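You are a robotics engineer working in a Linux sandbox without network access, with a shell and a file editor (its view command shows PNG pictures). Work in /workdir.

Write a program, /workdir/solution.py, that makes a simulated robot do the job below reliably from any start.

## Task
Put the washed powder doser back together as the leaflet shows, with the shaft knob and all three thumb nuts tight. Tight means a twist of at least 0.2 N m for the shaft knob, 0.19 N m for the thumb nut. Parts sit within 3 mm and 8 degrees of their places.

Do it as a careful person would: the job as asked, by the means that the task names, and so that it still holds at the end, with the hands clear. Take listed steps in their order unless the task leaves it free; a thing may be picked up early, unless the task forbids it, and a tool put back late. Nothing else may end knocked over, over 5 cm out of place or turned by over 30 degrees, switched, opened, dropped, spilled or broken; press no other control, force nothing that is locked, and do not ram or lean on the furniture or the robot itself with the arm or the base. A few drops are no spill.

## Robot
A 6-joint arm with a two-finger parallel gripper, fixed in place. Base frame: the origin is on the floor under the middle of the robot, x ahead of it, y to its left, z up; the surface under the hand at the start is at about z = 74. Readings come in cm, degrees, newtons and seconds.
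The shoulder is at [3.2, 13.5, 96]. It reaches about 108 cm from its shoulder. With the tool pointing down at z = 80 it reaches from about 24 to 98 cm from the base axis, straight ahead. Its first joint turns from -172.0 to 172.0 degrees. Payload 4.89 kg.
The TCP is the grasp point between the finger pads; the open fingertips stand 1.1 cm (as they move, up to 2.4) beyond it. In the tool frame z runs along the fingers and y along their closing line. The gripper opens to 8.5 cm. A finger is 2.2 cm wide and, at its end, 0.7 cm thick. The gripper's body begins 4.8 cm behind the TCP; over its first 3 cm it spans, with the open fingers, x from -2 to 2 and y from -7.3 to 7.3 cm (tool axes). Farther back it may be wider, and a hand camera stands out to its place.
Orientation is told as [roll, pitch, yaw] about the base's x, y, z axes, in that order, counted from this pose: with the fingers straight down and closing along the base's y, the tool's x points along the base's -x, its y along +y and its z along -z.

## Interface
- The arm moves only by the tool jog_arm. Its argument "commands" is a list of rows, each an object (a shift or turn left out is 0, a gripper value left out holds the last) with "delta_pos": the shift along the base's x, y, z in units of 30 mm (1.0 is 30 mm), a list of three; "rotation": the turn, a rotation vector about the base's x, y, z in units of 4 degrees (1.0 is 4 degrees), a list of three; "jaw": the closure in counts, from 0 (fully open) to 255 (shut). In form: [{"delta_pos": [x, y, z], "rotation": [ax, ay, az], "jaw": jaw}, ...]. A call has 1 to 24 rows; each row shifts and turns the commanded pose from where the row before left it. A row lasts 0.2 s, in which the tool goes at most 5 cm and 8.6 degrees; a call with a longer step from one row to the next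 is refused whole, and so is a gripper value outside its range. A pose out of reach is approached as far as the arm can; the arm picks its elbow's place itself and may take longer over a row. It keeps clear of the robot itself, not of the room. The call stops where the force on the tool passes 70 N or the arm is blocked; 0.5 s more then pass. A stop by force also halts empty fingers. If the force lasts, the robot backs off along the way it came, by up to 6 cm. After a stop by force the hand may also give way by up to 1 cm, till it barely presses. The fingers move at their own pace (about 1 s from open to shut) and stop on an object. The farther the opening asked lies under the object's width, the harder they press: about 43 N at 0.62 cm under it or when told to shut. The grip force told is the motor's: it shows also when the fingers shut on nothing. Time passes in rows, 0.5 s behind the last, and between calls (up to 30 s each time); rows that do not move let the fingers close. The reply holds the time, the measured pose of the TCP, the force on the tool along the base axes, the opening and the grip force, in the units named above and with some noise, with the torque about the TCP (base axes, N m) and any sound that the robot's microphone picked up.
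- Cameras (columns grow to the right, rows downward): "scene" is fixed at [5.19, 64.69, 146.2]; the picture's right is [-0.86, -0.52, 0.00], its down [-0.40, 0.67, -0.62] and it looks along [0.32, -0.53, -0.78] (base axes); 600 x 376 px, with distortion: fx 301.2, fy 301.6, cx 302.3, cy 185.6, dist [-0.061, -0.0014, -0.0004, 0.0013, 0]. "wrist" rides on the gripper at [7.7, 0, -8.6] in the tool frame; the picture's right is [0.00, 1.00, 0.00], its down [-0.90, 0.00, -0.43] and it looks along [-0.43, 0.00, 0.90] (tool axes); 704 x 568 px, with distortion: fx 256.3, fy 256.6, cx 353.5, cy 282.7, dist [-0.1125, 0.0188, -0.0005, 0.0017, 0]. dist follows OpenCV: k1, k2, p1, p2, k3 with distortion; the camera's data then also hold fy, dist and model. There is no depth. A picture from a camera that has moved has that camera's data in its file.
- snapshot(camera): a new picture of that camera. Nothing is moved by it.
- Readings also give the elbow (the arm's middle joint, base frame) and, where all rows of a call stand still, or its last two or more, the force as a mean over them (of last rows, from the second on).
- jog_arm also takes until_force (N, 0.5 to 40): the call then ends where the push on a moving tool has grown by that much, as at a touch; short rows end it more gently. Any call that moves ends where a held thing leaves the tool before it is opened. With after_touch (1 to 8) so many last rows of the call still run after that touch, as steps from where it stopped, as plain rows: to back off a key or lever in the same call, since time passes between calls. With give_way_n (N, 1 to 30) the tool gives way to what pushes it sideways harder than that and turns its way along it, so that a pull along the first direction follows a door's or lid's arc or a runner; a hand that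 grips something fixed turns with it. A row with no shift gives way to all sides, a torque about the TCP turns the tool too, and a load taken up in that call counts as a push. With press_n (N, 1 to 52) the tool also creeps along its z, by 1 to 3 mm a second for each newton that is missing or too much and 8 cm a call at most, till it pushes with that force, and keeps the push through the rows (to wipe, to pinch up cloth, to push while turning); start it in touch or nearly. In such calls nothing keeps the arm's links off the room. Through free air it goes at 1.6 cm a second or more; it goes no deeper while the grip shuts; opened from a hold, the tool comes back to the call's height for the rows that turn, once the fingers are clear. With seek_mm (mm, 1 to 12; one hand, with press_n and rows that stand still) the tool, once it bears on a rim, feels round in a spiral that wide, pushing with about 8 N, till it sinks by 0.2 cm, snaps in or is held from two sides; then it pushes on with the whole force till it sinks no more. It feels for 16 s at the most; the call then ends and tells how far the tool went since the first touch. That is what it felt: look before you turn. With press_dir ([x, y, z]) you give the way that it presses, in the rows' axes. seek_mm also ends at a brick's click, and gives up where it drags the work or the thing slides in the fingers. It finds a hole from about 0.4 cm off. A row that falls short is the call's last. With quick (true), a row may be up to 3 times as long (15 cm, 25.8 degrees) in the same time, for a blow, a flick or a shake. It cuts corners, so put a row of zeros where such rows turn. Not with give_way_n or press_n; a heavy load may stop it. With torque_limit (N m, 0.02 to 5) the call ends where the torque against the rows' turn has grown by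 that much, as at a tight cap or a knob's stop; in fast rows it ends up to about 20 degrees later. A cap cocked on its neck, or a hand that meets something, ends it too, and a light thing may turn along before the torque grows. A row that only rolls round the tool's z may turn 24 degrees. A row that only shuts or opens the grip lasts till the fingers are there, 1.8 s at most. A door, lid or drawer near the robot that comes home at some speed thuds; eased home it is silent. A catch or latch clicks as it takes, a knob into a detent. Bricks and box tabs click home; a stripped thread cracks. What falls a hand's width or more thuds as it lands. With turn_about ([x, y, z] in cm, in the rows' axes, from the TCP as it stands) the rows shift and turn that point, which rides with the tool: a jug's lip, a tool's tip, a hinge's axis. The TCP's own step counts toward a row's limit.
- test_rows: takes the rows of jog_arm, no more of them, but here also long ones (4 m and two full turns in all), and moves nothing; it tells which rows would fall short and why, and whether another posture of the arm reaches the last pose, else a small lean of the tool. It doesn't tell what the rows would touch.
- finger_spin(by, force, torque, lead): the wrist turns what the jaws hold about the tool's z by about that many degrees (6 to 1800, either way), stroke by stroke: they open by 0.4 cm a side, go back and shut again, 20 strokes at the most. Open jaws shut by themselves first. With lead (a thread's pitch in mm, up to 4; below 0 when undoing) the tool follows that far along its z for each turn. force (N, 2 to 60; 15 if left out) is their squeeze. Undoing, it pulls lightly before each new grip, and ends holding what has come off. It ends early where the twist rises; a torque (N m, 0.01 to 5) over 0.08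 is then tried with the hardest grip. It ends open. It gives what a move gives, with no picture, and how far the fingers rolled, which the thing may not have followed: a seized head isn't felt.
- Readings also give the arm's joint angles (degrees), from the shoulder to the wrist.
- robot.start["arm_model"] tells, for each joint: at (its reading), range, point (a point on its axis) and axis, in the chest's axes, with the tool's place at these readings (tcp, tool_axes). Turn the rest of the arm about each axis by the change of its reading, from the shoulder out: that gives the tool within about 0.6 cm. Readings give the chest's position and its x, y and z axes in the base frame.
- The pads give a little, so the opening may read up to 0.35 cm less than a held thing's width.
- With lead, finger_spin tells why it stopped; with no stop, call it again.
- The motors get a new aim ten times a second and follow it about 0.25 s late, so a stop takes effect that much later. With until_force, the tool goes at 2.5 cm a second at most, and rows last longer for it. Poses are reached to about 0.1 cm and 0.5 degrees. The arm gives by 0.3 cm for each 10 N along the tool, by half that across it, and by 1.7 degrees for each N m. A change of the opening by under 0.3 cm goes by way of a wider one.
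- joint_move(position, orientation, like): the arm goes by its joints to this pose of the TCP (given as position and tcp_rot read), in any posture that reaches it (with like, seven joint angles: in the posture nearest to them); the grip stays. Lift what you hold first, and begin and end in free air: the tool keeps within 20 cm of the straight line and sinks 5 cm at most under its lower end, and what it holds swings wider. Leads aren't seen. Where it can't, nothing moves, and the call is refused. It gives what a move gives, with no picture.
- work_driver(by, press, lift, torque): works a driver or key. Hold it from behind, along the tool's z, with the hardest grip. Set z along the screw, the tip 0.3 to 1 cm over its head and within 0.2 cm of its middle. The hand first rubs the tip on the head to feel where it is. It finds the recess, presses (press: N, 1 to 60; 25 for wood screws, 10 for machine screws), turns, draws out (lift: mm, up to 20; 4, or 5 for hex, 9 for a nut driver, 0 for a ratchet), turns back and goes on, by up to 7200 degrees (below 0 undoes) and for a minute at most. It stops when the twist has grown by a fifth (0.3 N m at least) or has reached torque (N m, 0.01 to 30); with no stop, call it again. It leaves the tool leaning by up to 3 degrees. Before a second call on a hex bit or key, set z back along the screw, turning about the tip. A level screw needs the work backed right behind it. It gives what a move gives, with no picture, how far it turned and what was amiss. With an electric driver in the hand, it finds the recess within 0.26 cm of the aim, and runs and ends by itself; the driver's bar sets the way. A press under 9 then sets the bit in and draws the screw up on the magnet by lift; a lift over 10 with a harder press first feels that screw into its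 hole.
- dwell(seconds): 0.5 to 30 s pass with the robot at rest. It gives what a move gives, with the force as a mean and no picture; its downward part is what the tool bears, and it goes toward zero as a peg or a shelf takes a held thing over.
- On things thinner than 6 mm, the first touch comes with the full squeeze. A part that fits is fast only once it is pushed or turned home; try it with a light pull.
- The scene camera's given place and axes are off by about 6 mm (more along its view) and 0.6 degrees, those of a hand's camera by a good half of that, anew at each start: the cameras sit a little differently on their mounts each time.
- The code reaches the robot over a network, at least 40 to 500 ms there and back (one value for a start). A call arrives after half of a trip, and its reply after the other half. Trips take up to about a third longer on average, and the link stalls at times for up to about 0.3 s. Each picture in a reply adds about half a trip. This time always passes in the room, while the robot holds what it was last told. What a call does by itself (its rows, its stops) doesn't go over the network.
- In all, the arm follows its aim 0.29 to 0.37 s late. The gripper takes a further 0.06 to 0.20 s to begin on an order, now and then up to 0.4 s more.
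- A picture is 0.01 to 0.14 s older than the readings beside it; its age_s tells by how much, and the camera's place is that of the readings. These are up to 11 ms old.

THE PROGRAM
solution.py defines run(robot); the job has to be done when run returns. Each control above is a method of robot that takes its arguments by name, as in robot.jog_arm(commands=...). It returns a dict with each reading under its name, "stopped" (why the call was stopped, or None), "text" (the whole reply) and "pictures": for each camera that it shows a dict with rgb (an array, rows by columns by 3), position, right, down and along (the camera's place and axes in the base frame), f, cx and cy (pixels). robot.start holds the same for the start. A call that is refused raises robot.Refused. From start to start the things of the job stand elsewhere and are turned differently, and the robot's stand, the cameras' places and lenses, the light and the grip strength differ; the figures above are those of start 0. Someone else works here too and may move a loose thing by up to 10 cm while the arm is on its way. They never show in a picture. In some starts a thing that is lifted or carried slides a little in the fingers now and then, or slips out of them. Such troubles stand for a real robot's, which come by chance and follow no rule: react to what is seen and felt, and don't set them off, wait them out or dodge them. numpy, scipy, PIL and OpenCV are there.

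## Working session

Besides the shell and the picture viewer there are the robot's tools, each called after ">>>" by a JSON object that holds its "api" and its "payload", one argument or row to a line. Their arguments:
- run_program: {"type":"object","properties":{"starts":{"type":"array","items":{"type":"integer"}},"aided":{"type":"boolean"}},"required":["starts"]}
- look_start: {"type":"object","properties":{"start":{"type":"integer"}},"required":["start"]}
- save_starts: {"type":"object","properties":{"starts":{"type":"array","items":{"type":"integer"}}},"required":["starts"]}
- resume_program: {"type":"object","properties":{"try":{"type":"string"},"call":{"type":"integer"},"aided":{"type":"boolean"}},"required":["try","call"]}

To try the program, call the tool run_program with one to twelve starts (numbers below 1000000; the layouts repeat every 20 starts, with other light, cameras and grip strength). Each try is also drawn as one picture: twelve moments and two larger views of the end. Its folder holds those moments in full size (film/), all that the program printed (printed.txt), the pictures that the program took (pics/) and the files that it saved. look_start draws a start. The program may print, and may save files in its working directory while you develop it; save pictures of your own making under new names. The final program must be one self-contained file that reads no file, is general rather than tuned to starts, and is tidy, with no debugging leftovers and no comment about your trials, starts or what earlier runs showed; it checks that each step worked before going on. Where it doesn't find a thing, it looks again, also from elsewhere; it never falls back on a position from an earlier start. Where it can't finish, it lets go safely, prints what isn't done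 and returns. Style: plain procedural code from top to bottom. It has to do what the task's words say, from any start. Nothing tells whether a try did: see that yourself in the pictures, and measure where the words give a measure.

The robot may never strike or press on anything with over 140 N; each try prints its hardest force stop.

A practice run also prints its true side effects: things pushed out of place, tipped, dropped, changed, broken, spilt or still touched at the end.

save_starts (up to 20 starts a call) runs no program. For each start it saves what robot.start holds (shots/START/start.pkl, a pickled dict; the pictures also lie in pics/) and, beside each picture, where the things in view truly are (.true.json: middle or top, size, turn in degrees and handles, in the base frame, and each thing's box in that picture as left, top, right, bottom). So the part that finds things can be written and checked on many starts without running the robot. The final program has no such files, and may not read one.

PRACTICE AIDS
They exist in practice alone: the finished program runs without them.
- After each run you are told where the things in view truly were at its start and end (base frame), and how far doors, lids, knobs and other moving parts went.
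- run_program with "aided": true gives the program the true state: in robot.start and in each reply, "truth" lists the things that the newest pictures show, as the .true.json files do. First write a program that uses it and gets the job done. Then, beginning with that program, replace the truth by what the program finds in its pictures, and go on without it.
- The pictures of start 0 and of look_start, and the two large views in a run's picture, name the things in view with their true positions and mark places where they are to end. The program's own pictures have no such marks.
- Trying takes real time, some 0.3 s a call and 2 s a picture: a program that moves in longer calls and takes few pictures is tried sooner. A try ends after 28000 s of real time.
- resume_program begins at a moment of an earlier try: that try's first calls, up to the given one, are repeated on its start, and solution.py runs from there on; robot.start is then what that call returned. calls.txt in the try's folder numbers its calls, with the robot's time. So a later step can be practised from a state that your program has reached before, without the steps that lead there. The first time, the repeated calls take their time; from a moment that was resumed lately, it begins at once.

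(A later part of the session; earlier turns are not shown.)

>>> {"api": "run_program", "payload": {
  "starts": [3028,3012,3013,3014,3015,3016,3017,3018,3019,3022,3026,3024]
}}

```text
start 3028: the program ran to its end; ended at 1293 s after 598 calls; force stops 0; side effects: none; picture: runs/037_start3028/film.png
truly, at the start (base frame, cm): white dosing disc middle [49.6, -7.1, 75.3], turned 142.0 degrees; blue dosing disc middle [22.5, -34.3, 75.1], turned -139.0 degrees; dosing sleeve middle [61.0, -19.1, 76.3], turned 108.0 degrees; dosing sleeve middle [67.9, -29.6, 76.3], turned 104.0 degrees; dosing sleeve middle [67.3, 0.1, 76.3], turned 111.0 degrees; dosing sleeve middle [74.3, -2.6, 76.3], turned -126.0 degrees; dosing sleeve middle [63.7, 7.9, 76.3], turned 25.0 degrees; dosing sleeve middle [66.4, -14.6, 76.3], turned -163.0 degrees; spacer ring middle [75.3, -19.8, 74.6], turned -6.0 degrees; powder wiper middle [33.6, -45.0, 75.4], turned -62.0 degrees; hopper bridge middle [35.0, -24.0, 74.5], turned -20.0 degrees; steel hopper middle [46.8, -61.9, 79.6], turned -50.0 degrees; lump screen middle [5.6, -56.3, 75.5], turned 49.0 degrees; hopper lid middle [8.9, -43.2, 75.5], turned -56.0 degrees; shaft knob middle [67.8, 18.8, 75.1], turned 172.0 degrees; thumb nut middle [68.8, 10.7, 74.8], turned -142.0 degrees
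truly, at the end (base frame, cm): white dosing disc middle [48.8, -34.7, 79.9], turned 104.0 degrees; blue dosing disc middle [48.8, -34.6, 83.5], turned -135.0 degrees; dosing sleeve middle [53.5, -33.5, 80.9], turned 93.0 degrees; dosing sleeve middle [45.4, -31.3, 80.9], turned 96.0 degrees; dosing sleeve middle [44.1, -35.9, 80.9], turned 129.0 degrees; dosing sleeve middle [47.5, -39.3, 80.9], turned -34.0 degrees; dosing sleeve middle [50.1, -30.1, 80.9], turned 165.0 degrees; powder wiper middle [50.9, -26.9, 84.5], turned -135.0 degrees; hopper bridge middle [52.2, -38.0, 85.7], turned -135.0 degrees; steel hopper middle [52.2, -38.0, 89.0], turned -35.0 degrees; hopper lid middle [52.1, -38.1, 95.5], turned -10.0 degrees; shaft knob middle [48.8, -34.7, 85.7], turned -130.0 degrees; thumb nut middle [45.1, -45.1, 87.0], turned -75.0 degrees; thumb nut middle [53.0, -24.8, 86.5], turned 42.0 degrees; thumb nut middle [59.2, -31.0, 87.0], turned 17.0 degrees; wiper rest middle [32.7, -42.6, 74.8], turned -130.0 degrees
sleeve: it isn't where it was
The doser is assembled.

start 3012: the program ran to its end; ended at 1282 s after 613 calls; force stops 0; side effects: none; picture: runs/037_start3012/film.png
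truly, at the start (base frame, cm): white dosing disc middle [50.7, 52.9, 75.3], turned -93.0 degrees; blue dosing disc middle [48.4, 3.7, 75.1], turned -86.0 degrees; dosing sleeve middle [66.9, 46.3, 76.3], turned 26.0 degrees; dosing sleeve middle [67.2, 67.9, 76.3], turned -120.0 degrees; dosing sleeve middle [73.6, 79.9, 76.3], turned 40.0 degrees; dosing sleeve middle [57.5, 29.7, 76.3], turned -107.0 degrees; dosing sleeve middle [64.0, 60.4, 76.3], turned 15.0 degrees; dosing sleeve middle [54.7, 64.7, 76.3], turned 79.0 degrees; spacer ring middle [72.4, 50.3, 74.6], turned 97.0 degrees; powder wiper middle [75.9, 10.9, 75.1], turned -4.0 degrees; hopper bridge middle [48.6, 29.1, 74.5], turned -92.0 degrees; steel hopper middle [72.3, -5.4, 80.2], turned -107.0 degrees; lump screen middle [47.9, -10.8, 75.5], turned -75.0 degrees; hopper lid middle [54.9, -25.0, 75.5], turned -91.0 degrees; shaft knob middle [53.1, 75.8, 75.1], turned 22.0 degrees; thumb nut middle [65.3, 54.7, 74.8], turned -106.0 degrees
truly, at the end (base frame, cm): white dosing disc middle [69.0, 30.0, 79.9], turned -150.0 degrees; blue dosing disc middle [69.0, 30.0, 83.5], turned -91.0 degrees; dosing sleeve middle [71.4, 34.1, 80.9], turned 71.0 degrees; dosing sleeve middle [66.6, 25.8, 80.9], turned -90.0 degrees; dosing sleeve middle [71.4, 25.8, 80.9], turned 25.0 degrees; dosing sleeve middle [66.7, 34.1, 80.9], turned -45.0 degrees; dosing sleeve middle [64.2, 30.0, 80.9], turned 64.0 degrees; powder wiper middle [65.0, 37.0, 84.5], turned -90.0 degrees; hopper bridge middle [73.8, 30.0, 85.7], turned 90.0 degrees; steel hopper middle [73.8, 30.0, 89.0], turned -77.0 degrees; hopper lid middle [73.8, 29.9, 95.5], turned -31.0 degrees; shaft knob middle [69.0, 30.0, 85.7], turned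 128.0 degrees; thumb nut middle [73.8, 40.0, 87.0], turned 10.0 degrees; thumb nut middle [73.8, 20.0, 87.0], turned 151.0 degrees; thumb nut middle [65.0, 40.0, 86.5], turned -94.0 degrees; wiper rest middle [63.0, 9.0, 74.8], turned -90.0 degrees
The doser is assembled.

start 3013: the program ran to its end; ended at 1646 s after 673 calls; force stops 0; side effects: none; picture: runs/037_start3013/film.png
truly, at the start (base frame, cm): white dosing disc middle [60.5, 4.6, 75.3], turned -134.0 degrees; blue dosing disc middle [29.3, -27.1, 75.1], turned 136.0 degrees; dosing sleeve middle [82.3, -11.4, 76.3], turned -48.0 degrees; dosing sleeve middle [71.8, -15.2, 76.3], turned -48.0 degrees; dosing sleeve middle [82.3, 13.5, 76.3], turned 0.0 degrees; dosing sleeve middle [83.1, 0.5, 76.3], turned 82.0 degrees; dosing sleeve middle [69.1, -4.0, 76.3], turned -113.0 degrees; dosing sleeve middle [66.5, 15.2, 76.3], turned -67.0 degrees; spacer ring middle [87.4, 20.5, 74.6], turned -160.0 degrees; powder wiper middle [43.2, -32.8, 75.7], turned 41.0 degrees; hopper bridge middle [43.3, -10.4, 74.5], turned -111.0 degrees; steel hopper middle [38.8, -56.2, 80.2], turned -124.0 degrees; lump screen middle [48.6, -47.6, 75.5], turned 43.0 degrees; hopper lid middle [20.3, -48.2, 75.5], turned 137.0 degrees; shaft knob middle [89.6, -5.6, 75.1], turned 41.0 degrees; thumb nut middle [78.0, 16.4, 74.8], turned -132.0 degrees
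truly, at the end (base frame, cm): white dosing disc middle [59.4, -24.1, 79.9], turned -135.0 degrees; blue dosing disc middle [59.4, -24.0, 83.5], turned 165.0 degrees; dosing sleeve middle [64.0, -22.8, 80.9], turned -3.0 degrees; dosing sleeve middle [58.1, -28.8, 80.9], turned -30.0 degrees; dosing sleeve middle [54.7, -25.2, 80.9], turned 30.0 degrees; dosing sleeve middle [60.6, -19.4, 80.9], turned 22.0 degrees; dosing sleeve middle [55.9, -20.7, 80.9], turned -97.0 degrees; powder wiper middle [61.5, -16.3, 84.5], turned -136.0 degrees; hopper bridge middle [62.8, -27.5, 85.7], turned -135.0 degrees; steel hopper middle [62.8, -27.5, 89.0], turned -93.0 degrees; hopper lid middle [62.8, -27.5, 95.5], turned -171.0 degrees; shaft knob middle [59.4, -24.1, 85.7], turned 132.0 degrees; thumb nut middle [69.9, -20.4, 87.0], turned -22.0 degrees; thumb nut middle [55.7, -34.5, 87.0], turned -77.0 degrees; thumb nut middle [63.6, -14.2, 86.5], turned -139.0 degrees; wiper rest middle [40.2, -36.4, 74.8], turned -124.0 degrees
ring: it isn't where it was
sleeve: the move ended early (stopped in row 12: the held thing left the tool; the commanded pose is now the measured one)
sleeve: it slipped out of the fingers
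sleeve: the move ended early (stopped in row 8: the held thing left the tool; the commanded pose is now the measured one)
bridge: it slipped out of the fingers
The doser is assembled.

start 3014: the program ran to its end; ended at 2005 s after 820 calls; force stops 0; side effects: none; picture: runs/037_start3014/film.png
truly, at the start (base frame, cm): white dosing disc middle [51.4, -24.7, 75.3], turned -42.0 degrees; blue dosing disc middle [34.7, -35.5, 75.1], turned -166.0 degrees; dosing sleeve middle [67.4, -18.7, 76.3], turned -159.0 degrees; dosing sleeve middle [72.7, -8.8, 76.3], turned 122.0 degrees; dosing sleeve middle [59.2, -11.5, 76.3], turned -19.0 degrees; dosing sleeve middle [85.0, 3.6, 76.3], turned -108.0 degrees; dosing sleeve middle [73.0, -29.0, 76.3], turned -41.0 degrees; dosing sleeve middle [54.7, -6.2, 76.3], turned -76.0 degrees; spacer ring middle [75.6, 11.2, 74.6], turned -70.0 degrees; powder wiper middle [25.3, -73.2, 75.1], turned 130.0 degrees; hopper bridge middle [61.6, -59.6, 74.5], turned 167.0 degrees; steel hopper middle [36.9, -63.7, 80.2], turned -126.0 degrees; lump screen middle [14.3, -61.7, 75.5], turned 153.0 degrees; hopper lid middle [23.0, -50.1, 75.5], turned -25.0 degrees; shaft knob middle [66.5, -4.2, 75.1], turned -44.0 degrees; thumb nut middle [78.9, -4.4, 74.8], turned -31.0 degrees
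truly, at the end (base frame, cm): white dosing disc middle [59.4, -38.2, 79.9], turned -74.0 degrees; blue dosing disc middle [59.4, -38.2, 83.5], turned -135.0 degrees; dosing sleeve middle [62.8, -41.5, 80.9], turned -175.0 degrees; dosing sleeve middle [56.0, -34.9, 80.9], turned 107.0 degrees; dosing sleeve middle [64.0, -36.9, 80.9], turned -108.0 degrees; dosing sleeve middle [58.3, -42.8, 80.9], turned 103.0 degrees; dosing sleeve middle [60.6, -33.5, 80.9], turned -73.0 degrees; dosing sleeve middle [54.8, -39.5, 80.9], turned -165.0 degrees; powder wiper middle [61.4, -30.4, 84.5], turned -137.0 degrees; hopper bridge middle [62.8, -41.6, 85.7], turned 45.0 degrees; steel hopper middle [36.9, -63.7, 80.2], turned -126.0 degrees; lump screen middle [14.3, -61.7, 75.5], turned 153.0 degrees; hopper lid middle [23.0, -50.1, 75.5], turned -25.0 degrees; shaft knob middle [59.4, -38.2, 85.7], turned 56.0 degrees; thumb nut middle [63.6, -28.3, 86.5], turned 41.0 degrees; thumb nut middle [64.3, -25.3, 74.8], turned 20.0 degrees
sleeve: it isn't where it was
sleeve: the move ended early (stopped in row 10: the held thing left the tool; the commanded pose is now the measured one)
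nut: it slipped out of the fingers
nut: the move ended early (stopped in row 8: the held thing left the tool; the commanded pose is now the measured one)
nut: there is no way to grip it
nut: it wasn't found
nut: there is no way to grip it
nut: it wasn't found
nut: there is no way to grip it
nut: it wasn't found
nut: there is no way to grip it
nut: it wasn't found
Stopped: the nut couldn't be fitted.
Not done: the nut isn't fitted, the hopper isn't fitted, the screen isn't fitted, the lid isn't fitted.

start 3015: the program ran to its end; ended at 1345 s after 632 calls; force stops 0; side effects: none; picture: runs/037_start3015/film.png
truly, at the start (base frame, cm): white dosing disc middle [59.5, -1.3, 75.3], turned -133.0 degrees; blue dosing disc middle [24.3, -37.9, 75.1], turned -16.0 degrees; dosing sleeve middle [77.7, -22.4, 76.3], turned -150.0 degrees; dosing sleeve middle [69.8, 8.9, 76.3], turned -137.0 degrees; dosing sleeve middle [69.2, -23.7, 76.3], turned -55.0 degrees; dosing sleeve middle [89.6, -5.8, 76.3], turned 22.0 degrees; dosing sleeve middle [67.3, -45.1, 76.3], turned 43.0 degrees; dosing sleeve middle [64.7, -20.7, 76.3], turned 55.0 degrees; spacer ring middle [78.3, -5.4, 74.6], turned 149.0 degrees; powder wiper middle [38.5, -47.6, 75.7], turned -135.0 degrees; hopper bridge middle [45.5, -22.4, 74.5], turned 10.0 degrees; steel hopper middle [48.7, -50.7, 79.6], turned -56.0 degrees; lump screen middle [21.0, -73.9, 75.5], turned -52.0 degrees; hopper lid middle [8.7, -50.4, 75.5], turned 21.0 degrees; shaft knob middle [91.1, 8.1, 75.1], turned -38.0 degrees; thumb nut middle [63.3, 12.0, 74.8], turned -147.0 degrees
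truly, at the end (base frame, cm): white dosing disc middle [55.9, -34.6, 79.9], turned -135.0 degrees; blue dosing disc middle [55.9, -34.6, 83.5], turned -15.0 degrees; dosing sleeve middle [52.5, -31.2, 80.9], turned -136.0 degrees; dosing sleeve middle [54.6, -39.3, 80.9], turned 164.0 degrees; dosing sleeve middle [57.2, -30.0, 80.9], turned -55.0 degrees; dosing sleeve middle [51.2, -35.9, 80.9], turned -83.0 degrees; dosing sleeve middle [60.6, -33.4, 80.9], turned -65.0 degrees; powder wiper middle [58.0, -26.9, 84.5], turned -135.0 degrees; hopper bridge middle [59.3, -38.0, 85.7], turned -135.0 degrees; steel hopper middle [59.2, -38.1, 89.0], turned -42.0 degrees; hopper lid middle [59.2, -38.0, 95.5], turned 82.0 degrees; shaft knob middle [55.9, -34.6, 85.7], turned 53.0 degrees; thumb nut middle [60.1, -24.7, 86.5], turned -79.0 degrees; thumb nut middle [52.2, -45.1, 87.0], turned -26.0 degrees; thumb nut middle [66.3, -31.0, 87.0], turned -113.0 degrees; wiper rest middle [38.5, -47.6, 74.8], turned -135.0 degrees
white disc: the move ended early (stopped in row 1: the held thing left the tool; the commanded pose is now the measured one)
The doser is assembled.

start 3016: the program ran to its end; ended at 2852 s after 1070 calls; force stops 0; side effects: do cup0 on the floor; picture: runs/037_start3016/film.png
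truly, at the start (base frame, cm): white dosing disc middle [63.3, 3.1, 75.3], turned -21.0 degrees; blue dosing disc middle [34.4, -30.7, 75.1], turned -146.0 degrees; dosing sleeve middle [43.6, -6.7, 76.3], turned 46.0 degrees; dosing sleeve middle [84.0, 8.1, 76.3], turned 31.0 degrees; dosing sleeve middle [75.0, 20.5, 76.3], turned -172.0 degrees; dosing sleeve middle [71.7, -12.0, 76.3], turned 27.0 degrees; dosing sleeve middle [86.9, -7.1, 76.3], turned 156.0 degrees; dosing sleeve middle [80.4, 0.2, 76.3], turned -179.0 degrees; spacer ring middle [88.5, 4.2, 74.6], turned 46.0 degrees; powder wiper middle [39.1, -14.2, 75.1], turned 13.0 degrees; hopper bridge middle [49.5, -15.2, 74.5], turned -136.0 degrees; steel hopper middle [59.6, -50.3, 79.6], turned -94.0 degrees; lump screen middle [27.8, -62.5, 75.5], turned -8.0 degrees; hopper lid middle [15.8, -39.2, 75.5], turned -134.0 degrees; shaft knob middle [77.2, 10.1, 75.1], turned 12.0 degrees; thumb nut middle [77.9, -11.2, 74.8], turned 50.0 degrees
truly, at the end (base frame, cm): white dosing disc middle [62.9, -27.6, 79.9], turned -73.0 degrees; blue dosing disc middle [34.4, -30.7, 75.1], turned -146.0 degrees; dosing sleeve middle [42.4, -47.1, 1.6], turned 119.0 degrees; dosing sleeve middle [59.5, -24.3, 80.9], turned 17.0 degrees; dosing sleeve middle [58.3, -29.0, 80.9], turned 77.0 degrees; dosing sleeve middle [66.4, -30.9, 80.9], turned -19.0 degrees; dosing sleeve middle [67.5, -26.3, 80.9], turned -159.0 degrees; dosing sleeve middle [64.1, -23.0, 80.9], turned 121.0 degrees; spacer ring middle [62.9, -27.6, 81.8], turned 3.0 degrees; powder wiper middle [39.1, -14.2, 75.1], turned 13.0 degrees; hopper bridge middle [49.5, -15.2, 74.5], turned -136.0 degrees; steel hopper middle [59.6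, -50.3, 79.6], turned -94.0 degrees; lump screen middle [27.5, -62.9, 75.5], turned 5.0 degrees; hopper lid middle [15.8, -39.2, 75.5], turned -134.0 degrees; shaft knob middle [77.2, 10.1, 75.1], turned 12.0 degrees; thumb nut middle [77.9, -11.2, 74.8], turned 50.0 degrees
sleeve: the move ended early (stopped in row 14: the held thing left the tool; the commanded pose is now the measured one)
sleeve: the move ended early (stopped in row 11: the held thing left the tool; the commanded pose is now the measured one)
sleeve: it wasn't found
sleeve: the fingers didn't close on it
sleeve: it wasn't found
sleeve: the fingers didn't close on it
sleeve: the fingers didn't close on it
sleeve: it wasn't found
sleeve: the fingers didn't close on it
sleeve: it wasn't found
sleeve: the fingers didn't close on it
Stopped: the sleeve couldn't be fitted.
Not done: the sleeve isn't fitted, the blue disc isn't fitted, the knob isn't fitted, the wiper isn't fitted, the nut isn't fitted, the bridge isn't fitted, the nut isn't fitted, the nut isn't fitted, the hopper isn't fitted, the screen isn't fitted, the lid isn't fitted.

start 3017: the program ran to its end; ended at 1197 s after 581 calls; force stops 0; side effects: none; picture: runs/037_start3017/film.png
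truly, at the start (base frame, cm): white dosing disc middle [67.7, 2.7, 75.3], turned -133.0 degrees; blue dosing disc middle [31.8, -30.4, 75.1], turned 27.0 degrees; dosing sleeve middle [86.1, -13.0, 76.3], turned -17.0 degrees; dosing sleeve middle [39.6, -19.8, 76.3], turned 46.0 degrees; dosing sleeve middle [96.4, 5.3, 76.3], turned -132.0 degrees; dosing sleeve middle [79.6, -21.3, 76.3], turned 119.0 degrees; dosing sleeve middle [89.4, 1.9, 76.3], turned -66.0 degrees; dosing sleeve middle [96.8, -9.8, 76.3], turned -90.0 degrees; spacer ring middle [78.9, 13.5, 74.6], turned -7.0 degrees; powder wiper middle [56.8, -45.2, 75.1], turned -171.0 degrees; hopper bridge middle [53.6, -16.8, 74.5], turned -140.0 degrees; steel hopper middle [43.1, -56.0, 80.2], turned -130.0 degrees; lump screen middle [28.1, -61.4, 75.5], turned 8.0 degrees; hopper lid middle [17.6, -42.4, 75.5], turned -45.0 degrees; shaft knob middle [80.2, 6.3, 75.1], turned 20.0 degrees; thumb nut middle [55.3, 5.9, 74.8], turned 99.0 degrees
truly, at the end (base frame, cm): white dosing disc middle [62.9, -27.6, 79.9], turned -135.0 degrees; blue dosing disc middle [62.9, -27.6, 83.5], turned 45.0 degrees; dosing sleeve middle [64.2, -22.9, 80.9], turned -77.0 degrees; dosing sleeve middle [67.6, -26.3, 80.9], turned 120.0 degrees; dosing sleeve middle [61.6, -32.2, 80.9], turned 168.0 degrees; dosing sleeve middle [58.3, -28.8, 80.9], turned -171.0 degrees; dosing sleeve middle [59.5, -24.2, 80.9], turned -104.0 degrees; powder wiper middle [65.0, -19.8, 84.5], turned -136.0 degrees; hopper bridge middle [66.3, -30.9, 85.7], turned 45.0 degrees; steel hopper middle [66.4, -30.9, 89.0], turned -97.0 degrees; hopper lid middle [66.4, -30.9, 95.5], turned 0.0 degrees; shaft knob middle [62.9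, -27.6, 85.7], turned 128.0 degrees; thumb nut middle [59.3, -38.0, 87.0], turned 105.0 degrees; thumb nut middle [73.4, -23.9, 87.0], turned 167.0 degrees; thumb nut middle [67.2, -17.7, 86.5], turned 159.0 degrees; leaflet middle [98.2, -29.0, 87.3], turned -136.0 degrees
nut: the move ended early (stopped in row 8: the held thing left the tool; the commanded pose is now the measured one)
The doser is assembled.

start 3018: the program ran to its end; ended at 1246 s after 663 calls; force stops 0; side effects: none; picture: runs/037_start3018/film.png
truly, at the start (base frame, cm): white dosing disc middle [62.0, -32.8, 75.3], turned -129.0 degrees; blue dosing disc middle [28.7, -70.0, 75.1], turned -136.0 degrees; dosing sleeve middle [37.4, -51.5, 76.3], turned 77.0 degrees; dosing sleeve middle [74.6, -42.9, 76.3], turned 137.0 degrees; dosing sleeve middle [70.5, -52.3, 76.3], turned 167.0 degrees; dosing sleeve middle [83.2, -49.2, 76.3], turned -142.0 degrees; dosing sleeve middle [80.0, -34.6, 76.3], turned 109.0 degrees; dosing sleeve middle [63.1, -50.3, 76.3], turned -20.0 degrees; spacer ring middle [72.0, -59.0, 74.6], turned 139.0 degrees; powder wiper middle [48.5, -79.6, 75.6], turned 12.0 degrees; hopper bridge middle [47.7, -57.0, 74.5], turned 27.0 degrees; steel hopper middle [46.0, -92.2, 80.2], turned -140.0 degrees; lump screen middle [17.8, -94.6, 75.5], turned -55.0 degrees; hopper lid middle [11.6, -83.1, 75.5], turned -158.0 degrees; shaft knob middle [67.7, -20.5, 75.1], turned 89.0 degrees; thumb nut middle [77.7, -26.2, 74.8], turned -103.0 degrees
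truly, at the end (base frame, cm): white dosing disc middle [59.4, -66.4, 79.9], turned -136.0 degrees; blue dosing disc middle [59.4, -66.4, 83.5], turned -135.0 degrees; dosing sleeve middle [60.7, -61.9, 80.9], turned 76.0 degrees; dosing sleeve middle [56.0, -63.0, 80.9], turned 166.0 degrees; dosing sleeve middle [64.1, -65.3, 80.9], turned 76.0 degrees; dosing sleeve middle [54.8, -67.6, 80.9], turned 126.0 degrees; dosing sleeve middle [58.1, -71.0, 80.9], turned 77.0 degrees; powder wiper middle [61.5, -58.7, 84.5], turned -135.0 degrees; hopper bridge middle [62.8, -69.8, 85.7], turned -135.0 degrees; steel hopper middle [62.8, -69.9, 89.0], turned -126.0 degrees; hopper lid middle [62.9, -69.9, 95.5], turned 112.0 degrees; shaft knob middle [59.4, -66.5, 85.7], turned -154.0 degrees; thumb nut middle [69.9, -62.8, 87.0], turned -5.0 degrees; thumb nut middle [63.6, -56.6, 86.5], turned -138.0 degrees; thumb nut middle [55.7, -76.9, 87.0], turned -85.0 degrees; wiper rest middle [45.8, -78.3, 74.8], turned -126.0 degrees
knob: it isn't where it was
The doser is assembled.

start 3019: the program ran to its end; ended at 1279 s after 603 calls; force stops 0; side effects: none; picture: runs/037_start3019/film.png
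truly, at the start (base frame, cm): white dosing disc middle [54.4, -8.5, 75.3], turned -135.0 degrees; blue dosing disc middle [23.3, -40.5, 75.1], turned 48.0 degrees; dosing sleeve middle [70.8, 5.6, 76.3], turned -65.0 degrees; dosing sleeve middle [65.3, -47.5, 76.3], turned -119.0 degrees; dosing sleeve middle [78.3, -20.9, 76.3], turned 109.0 degrees; dosing sleeve middle [74.4, -9.9, 76.3], turned 118.0 degrees; dosing sleeve middle [64.8, -22.6, 76.3], turned 105.0 degrees; dosing sleeve middle [72.5, -3.4, 76.3], turned 44.0 degrees; spacer ring middle [78.7, -6.1, 74.6], turned -142.0 degrees; powder wiper middle [14.9, -51.2, 75.1], turned -32.0 degrees; hopper bridge middle [39.5, -24.0, 74.5], turned -145.0 degrees; steel hopper middle [55.2, -55.5, 79.6], turned 105.0 degrees; lump screen middle [23.8, -73.5, 75.5], turned 150.0 degrees; hopper lid middle [4.0, -54.8, 75.5], turned 162.0 degrees; shaft knob middle [65.1, 12.7, 75.1], turned -62.0 degrees; thumb nut middle [31.0, -22.1, 74.8], turned -129.0 degrees
truly, at the end (base frame, cm): white dosing disc middle [52.3, -38.2, 79.9], turned -135.0 degrees; blue dosing disc middle [52.3, -38.2, 83.5], turned 105.0 degrees; dosing sleeve middle [51.1, -42.9, 80.9], turned -125.0 degrees; dosing sleeve middle [53.6, -33.6, 80.9], turned 76.0 degrees; dosing sleeve middle [49.0, -34.9, 80.9], turned 118.0 degrees; dosing sleeve middle [57.0, -37.0, 80.9], turned 15.0 degrees; dosing sleeve middle [47.7, -39.5, 80.9], turned -61.0 degrees; powder wiper middle [54.4, -30.4, 84.5], turned -136.0 degrees; hopper bridge middle [55.7, -41.6, 85.7], turned 45.0 degrees; steel hopper middle [55.7, -41.7, 89.0], turned 103.0 degrees; hopper lid middle [55.7, -41.7, 95.5], turned -168.0 degrees; shaft knob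 middle [52.3, -38.2, 85.7], turned -5.0 degrees; thumb nut middle [56.6, -28.3, 86.5], turned 43.0 degrees; thumb nut middle [62.8, -34.5, 87.0], turned 164.0 degrees; thumb nut middle [48.6, -48.7, 87.0], turned -135.0 degrees; wiper rest middle [33.2, -48.8, 74.8], turned -135.0 degrees
sleeve: it isn't where it was
sleeve: it isn't where it was
The doser is assembled.

start 3022: the program ran to its end; ended at 1160 s after 616 calls; force stops 0; side effects: none; picture: runs/037_start3022/film.png
truly, at the start (base frame, cm): white dosing disc middle [75.4, -0.8, 75.3], turned -142.0 degrees; blue dosing disc middle [42.9, -33.1, 75.1], turned -139.0 degrees; dosing sleeve middle [100.6, -13.9, 76.3], turned 123.0 degrees; dosing sleeve middle [93.8, -19.7, 76.3], turned 164.0 degrees; dosing sleeve middle [91.7, 8.7, 76.3], turned 71.0 degrees; dosing sleeve middle [86.1, 15.9, 76.3], turned 92.0 degrees; dosing sleeve middle [90.8, -12.9, 76.3], turned -132.0 degrees; dosing sleeve middle [84.9, 6.5, 76.3], turned 15.0 degrees; spacer ring middle [93.2, 20.8, 74.6], turned 87.0 degrees; powder wiper middle [51.5, -23.3, 75.1], turned 163.0 degrees; hopper bridge middle [64.1, -24.2, 74.5], turned -143.0 degrees; steel hopper middle [66.1, -57.3, 79.6], turned -114.0 degrees; lump screen middle [40.1, -65.2, 75.5], turned -129.0 degrees; hopper lid middle [31.0, -45.7, 75.5], turned -40.0 degrees; shaft knob middle [105.6, -1.3, 75.1], turned -47.0 degrees; thumb nut middle [81.5, -19.4, 74.8], turned 65.0 degrees
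truly, at the end (base frame, cm): white dosing disc middle [73.5, -31.1, 79.9], turned 166.0 degrees; blue dosing disc middle [73.5, -31.1, 83.5], turned -135.0 degrees; dosing sleeve middle [70.1, -27.8, 80.9], turned 131.0 degrees; dosing sleeve middle [68.9, -32.5, 80.9], turned -48.0 degrees; dosing sleeve middle [72.4, -35.8, 80.9], turned 33.0 degrees; dosing sleeve middle [78.1, -29.9, 80.9], turned -71.0 degrees; dosing sleeve middle [74.8, -26.5, 80.9], turned -59.0 degrees; powder wiper middle [75.6, -23.4, 84.5], turned -135.0 degrees; hopper bridge middle [76.9, -34.5, 85.7], turned -135.0 degrees; steel hopper middle [76.9, -34.6, 89.0], turned -97.0 degrees; hopper lid middle [76.8, -34.6, 95.5], turned 5.0 degrees; shaft knob middle [73.5, -31.1, 85.7], turned 71.0 degrees; thumb nut middle [77.8, -21.2, 86.5], turned 102.0 degrees; thumb nut middle [69.9, -41.6, 87.0], turned 58.0 degrees; thumb nut middle [84.0, -27.4, 87.0], turned -87.0 degrees; wiper rest middle [54.4, -41.7, 74.8], turned -135.0 degrees
sleeve: it isn't where it was
The doser is assembled.

start 3026: the program ran to its end; ended at 1177 s after 540 calls; force stops 0; side effects: none; picture: runs/037_start3026/film.png
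truly, at the start (base frame, cm): white dosing disc middle [57.3, -1.6, 75.3], turned -128.0 degrees; blue dosing disc middle [27.6, -29.8, 75.1], turned -145.0 degrees; dosing sleeve middle [71.6, 17.5, 76.3], turned -10.0 degrees; dosing sleeve middle [71.8, -4.0, 76.3], turned -53.0 degrees; dosing sleeve middle [83.0, 13.9, 76.3], turned -111.0 degrees; dosing sleeve middle [75.2, -15.8, 76.3], turned 8.0 degrees; dosing sleeve middle [85.7, -11.4, 76.3], turned -134.0 degrees; dosing sleeve middle [81.8, -5.6, 76.3], turned 24.0 degrees; spacer ring middle [73.4, 8.2, 74.6], turned -88.0 degrees; powder wiper middle [12.3, -52.0, 75.1], turned 103.0 degrees; hopper bridge middle [44.7, -14.2, 74.5], turned -25.0 degrees; steel hopper middle [55.6, -45.0, 79.6], turned -39.0 degrees; lump screen middle [25.9, -62.3, 75.5], turned 101.0 degrees; hopper lid middle [15.9, -39.5, 75.5], turned 47.0 degrees; shaft knob middle [65.5, -15.4, 75.1], turned -179.0 degrees; thumb nut middle [44.2, 1.7, 74.8], turned 14.0 degrees
truly, at the end (base frame, cm): white dosing disc middle [55.9, -27.6, 79.9], turned -136.0 degrees; blue dosing disc middle [55.9, -27.6, 83.5], turned -135.0 degrees; dosing sleeve middle [51.2, -28.8, 80.9], turned -131.0 degrees; dosing sleeve middle [60.5, -26.4, 80.9], turned -9.0 degrees; dosing sleeve middle [54.5, -32.2, 80.9], turned -172.0 degrees; dosing sleeve middle [57.2, -23.1, 80.9], turned -180.0 degrees; dosing sleeve middle [52.5, -24.2, 80.9], turned 23.0 degrees; powder wiper middle [58.0, -19.9, 84.5], turned -135.0 degrees; hopper bridge middle [59.2, -30.9, 85.7], turned -135.0 degrees; steel hopper middle [59.2, -31.0, 89.0], turned -24.0 degrees; hopper lid middle [59.3, -31.0, 95.5], turned 92.0 degrees; shaft knob middle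 [55.9, -27.6, 85.7], turned 71.0 degrees; thumb nut middle [60.1, -17.7, 86.5], turned 101.0 degrees; thumb nut middle [52.2, -38.1, 87.0], turned -96.0 degrees; thumb nut middle [66.3, -23.9, 87.0], turned -26.0 degrees; leaflet middle [90.7, -29.1, 87.3], turned -135.0 degrees
The doser is assembled.

start 3024: the program ran to its end; ended at 1085 s after 549 calls; force stops 0; side effects: none; picture: runs/037_start3024/film.png
truly, at the start (base frame, cm): white dosing disc middle [35.7, 39.1, 75.3], turned -68.0 degrees; blue dosing disc middle [35.4, -3.8, 75.1], turned 8.0 degrees; dosing sleeve middle [65.3, 53.1, 76.3], turned -155.0 degrees; dosing sleeve middle [65.0, 36.8, 76.3], turned -173.0 degrees; dosing sleeve middle [44.9, 54.3, 76.3], turned 68.0 degrees; dosing sleeve middle [64.7, 23.1, 76.3], turned 32.0 degrees; dosing sleeve middle [63.0, 46.8, 76.3], turned -168.0 degrees; dosing sleeve middle [54.1, 62.5, 76.3], turned -157.0 degrees; spacer ring middle [50.6, 42.3, 74.6], turned -14.0 degrees; powder wiper middle [31.5, -19.5, 75.1], turned -75.0 degrees; hopper bridge middle [36.1, 14.6, 74.5], turned 0.0 degrees; steel hopper middle [78.1, 1.0, 79.6], turned -81.0 degrees; lump screen middle [61.6, -35.8, 75.5], turned 0.0 degrees; hopper lid middle [33.6, -33.0, 75.5], turned -42.0 degrees; shaft knob middle [47.6, 60.0, 75.1], turned 170.0 degrees; thumb nut middle [34.2, 24.6, 74.8], turned -159.0 degrees
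truly, at the end (base frame, cm): white dosing disc middle [54.0, 15.0, 79.9], turned -90.0 degrees; blue dosing disc middle [54.0, 15.0, 83.5], turned 30.0 degrees; dosing sleeve middle [49.2, 15.0, 80.9], turned -155.0 degrees; dosing sleeve middle [56.4, 19.2, 80.9], turned -113.0 degrees; dosing sleeve middle [51.6, 10.9, 80.9], turned -52.0 degrees; dosing sleeve middle [51.5, 19.2, 80.9], turned 133.0 degrees; dosing sleeve middle [56.4, 10.9, 80.9], turned 145.0 degrees; powder wiper middle [50.0, 22.0, 84.5], turned -90.0 degrees; hopper bridge middle [58.8, 15.0, 85.7], turned 90.0 degrees; steel hopper middle [58.8, 15.1, 89.0], turned -65.0 degrees; hopper lid middle [58.8, 14.9, 95.5], turned 27.0 degrees; shaft knob middle [54.0, 15.0, 85.7], turned -68.0 degrees; thumb nut middle [58.8, 5.0, 87.0], turned -55.0 degrees; thumb nut middle [50.0, 25.0, 86.5], turned 26.0 degrees; thumb nut middle [58.8, 25.0, 87.0], turned 107.0 degrees; leaflet middle [80.3, 34.0, 87.3], turned -92.0 degrees
lid: it isn't where it was
The doser is assembled.
```

View /workdir/runs/037_start3014/film.png

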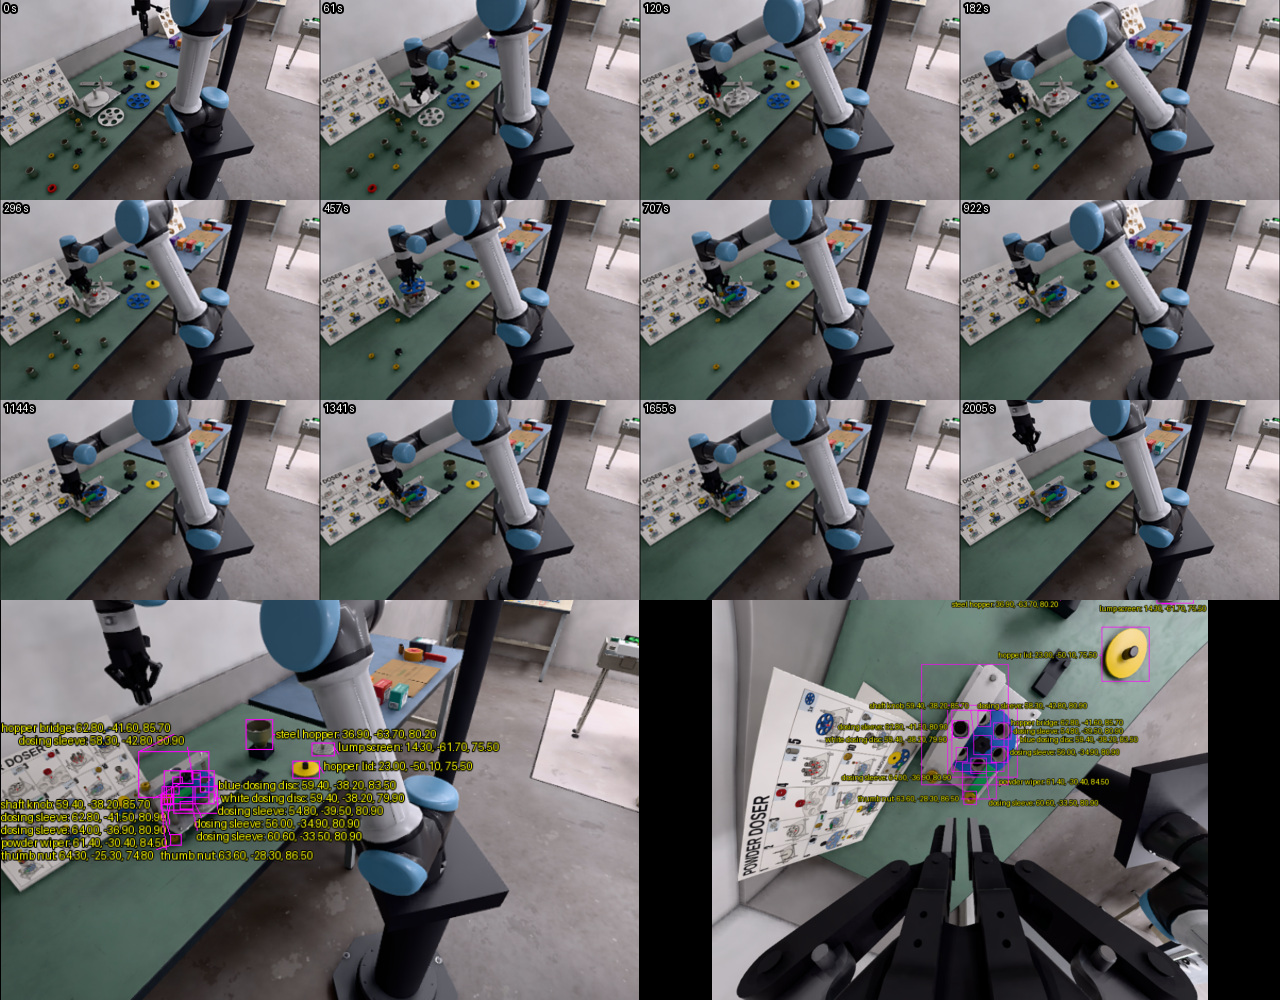

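View /workdir/runs/037_start3016/film.png

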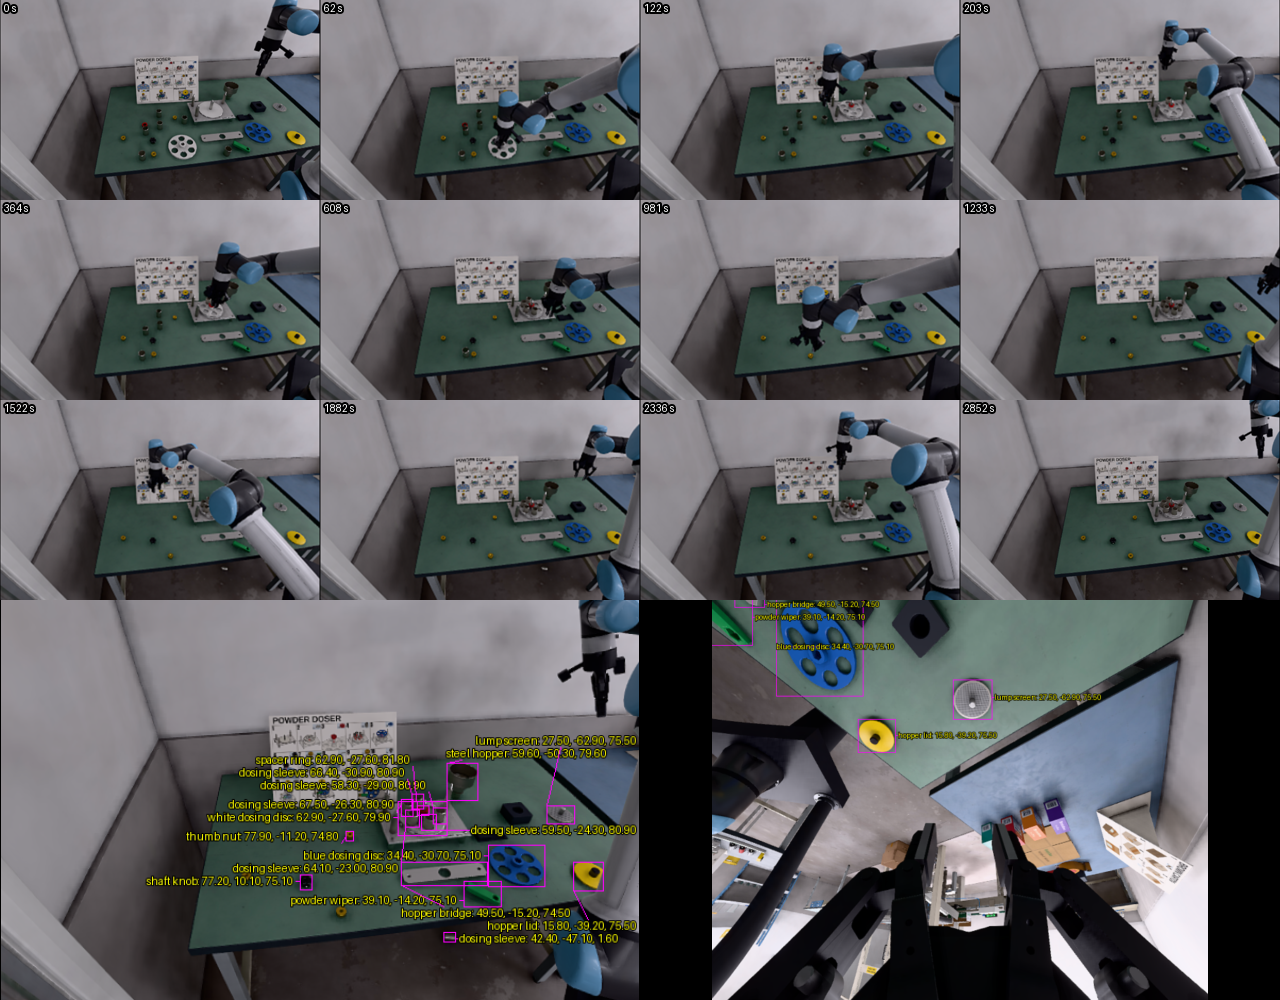

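```bash
cd /workdir && cp solution.py old/final_d.py && cp -r src old/src_12 && ls runs/037_start3014 runs/037_start3016 && ls runs/037_start3014/pics | wc -l && wc -l src/*.py && head -5 runs/037_start3014/calls.txt | cut -c1-300
```

```text
runs/037_start3014:
calls.txt
film
film.png
pics
printed.txt
solution.py

runs/037_start3016:
calls.txt
film
film.png
pics
printed.txt
solution.py
504
    93 src/a_core.py
   152 src/b_pic.py
   233 src/c_fit.py
   213 src/d_find.py
   193 src/e_move.py
   296 src/f_plan.py
    43 src/g_seat.py
   158 src/g_turn.py
   171 src/h_hand.py
   186 src/j_search.py
   241 src/k_fit.py
   184 src/z_run.py
  2163 total
1 1.7 s jog_arm
2 4.4 s jog_arm
3 4.6 s snapshot
4 8.8 s jog_arm
5 8.9 s snapshot
```

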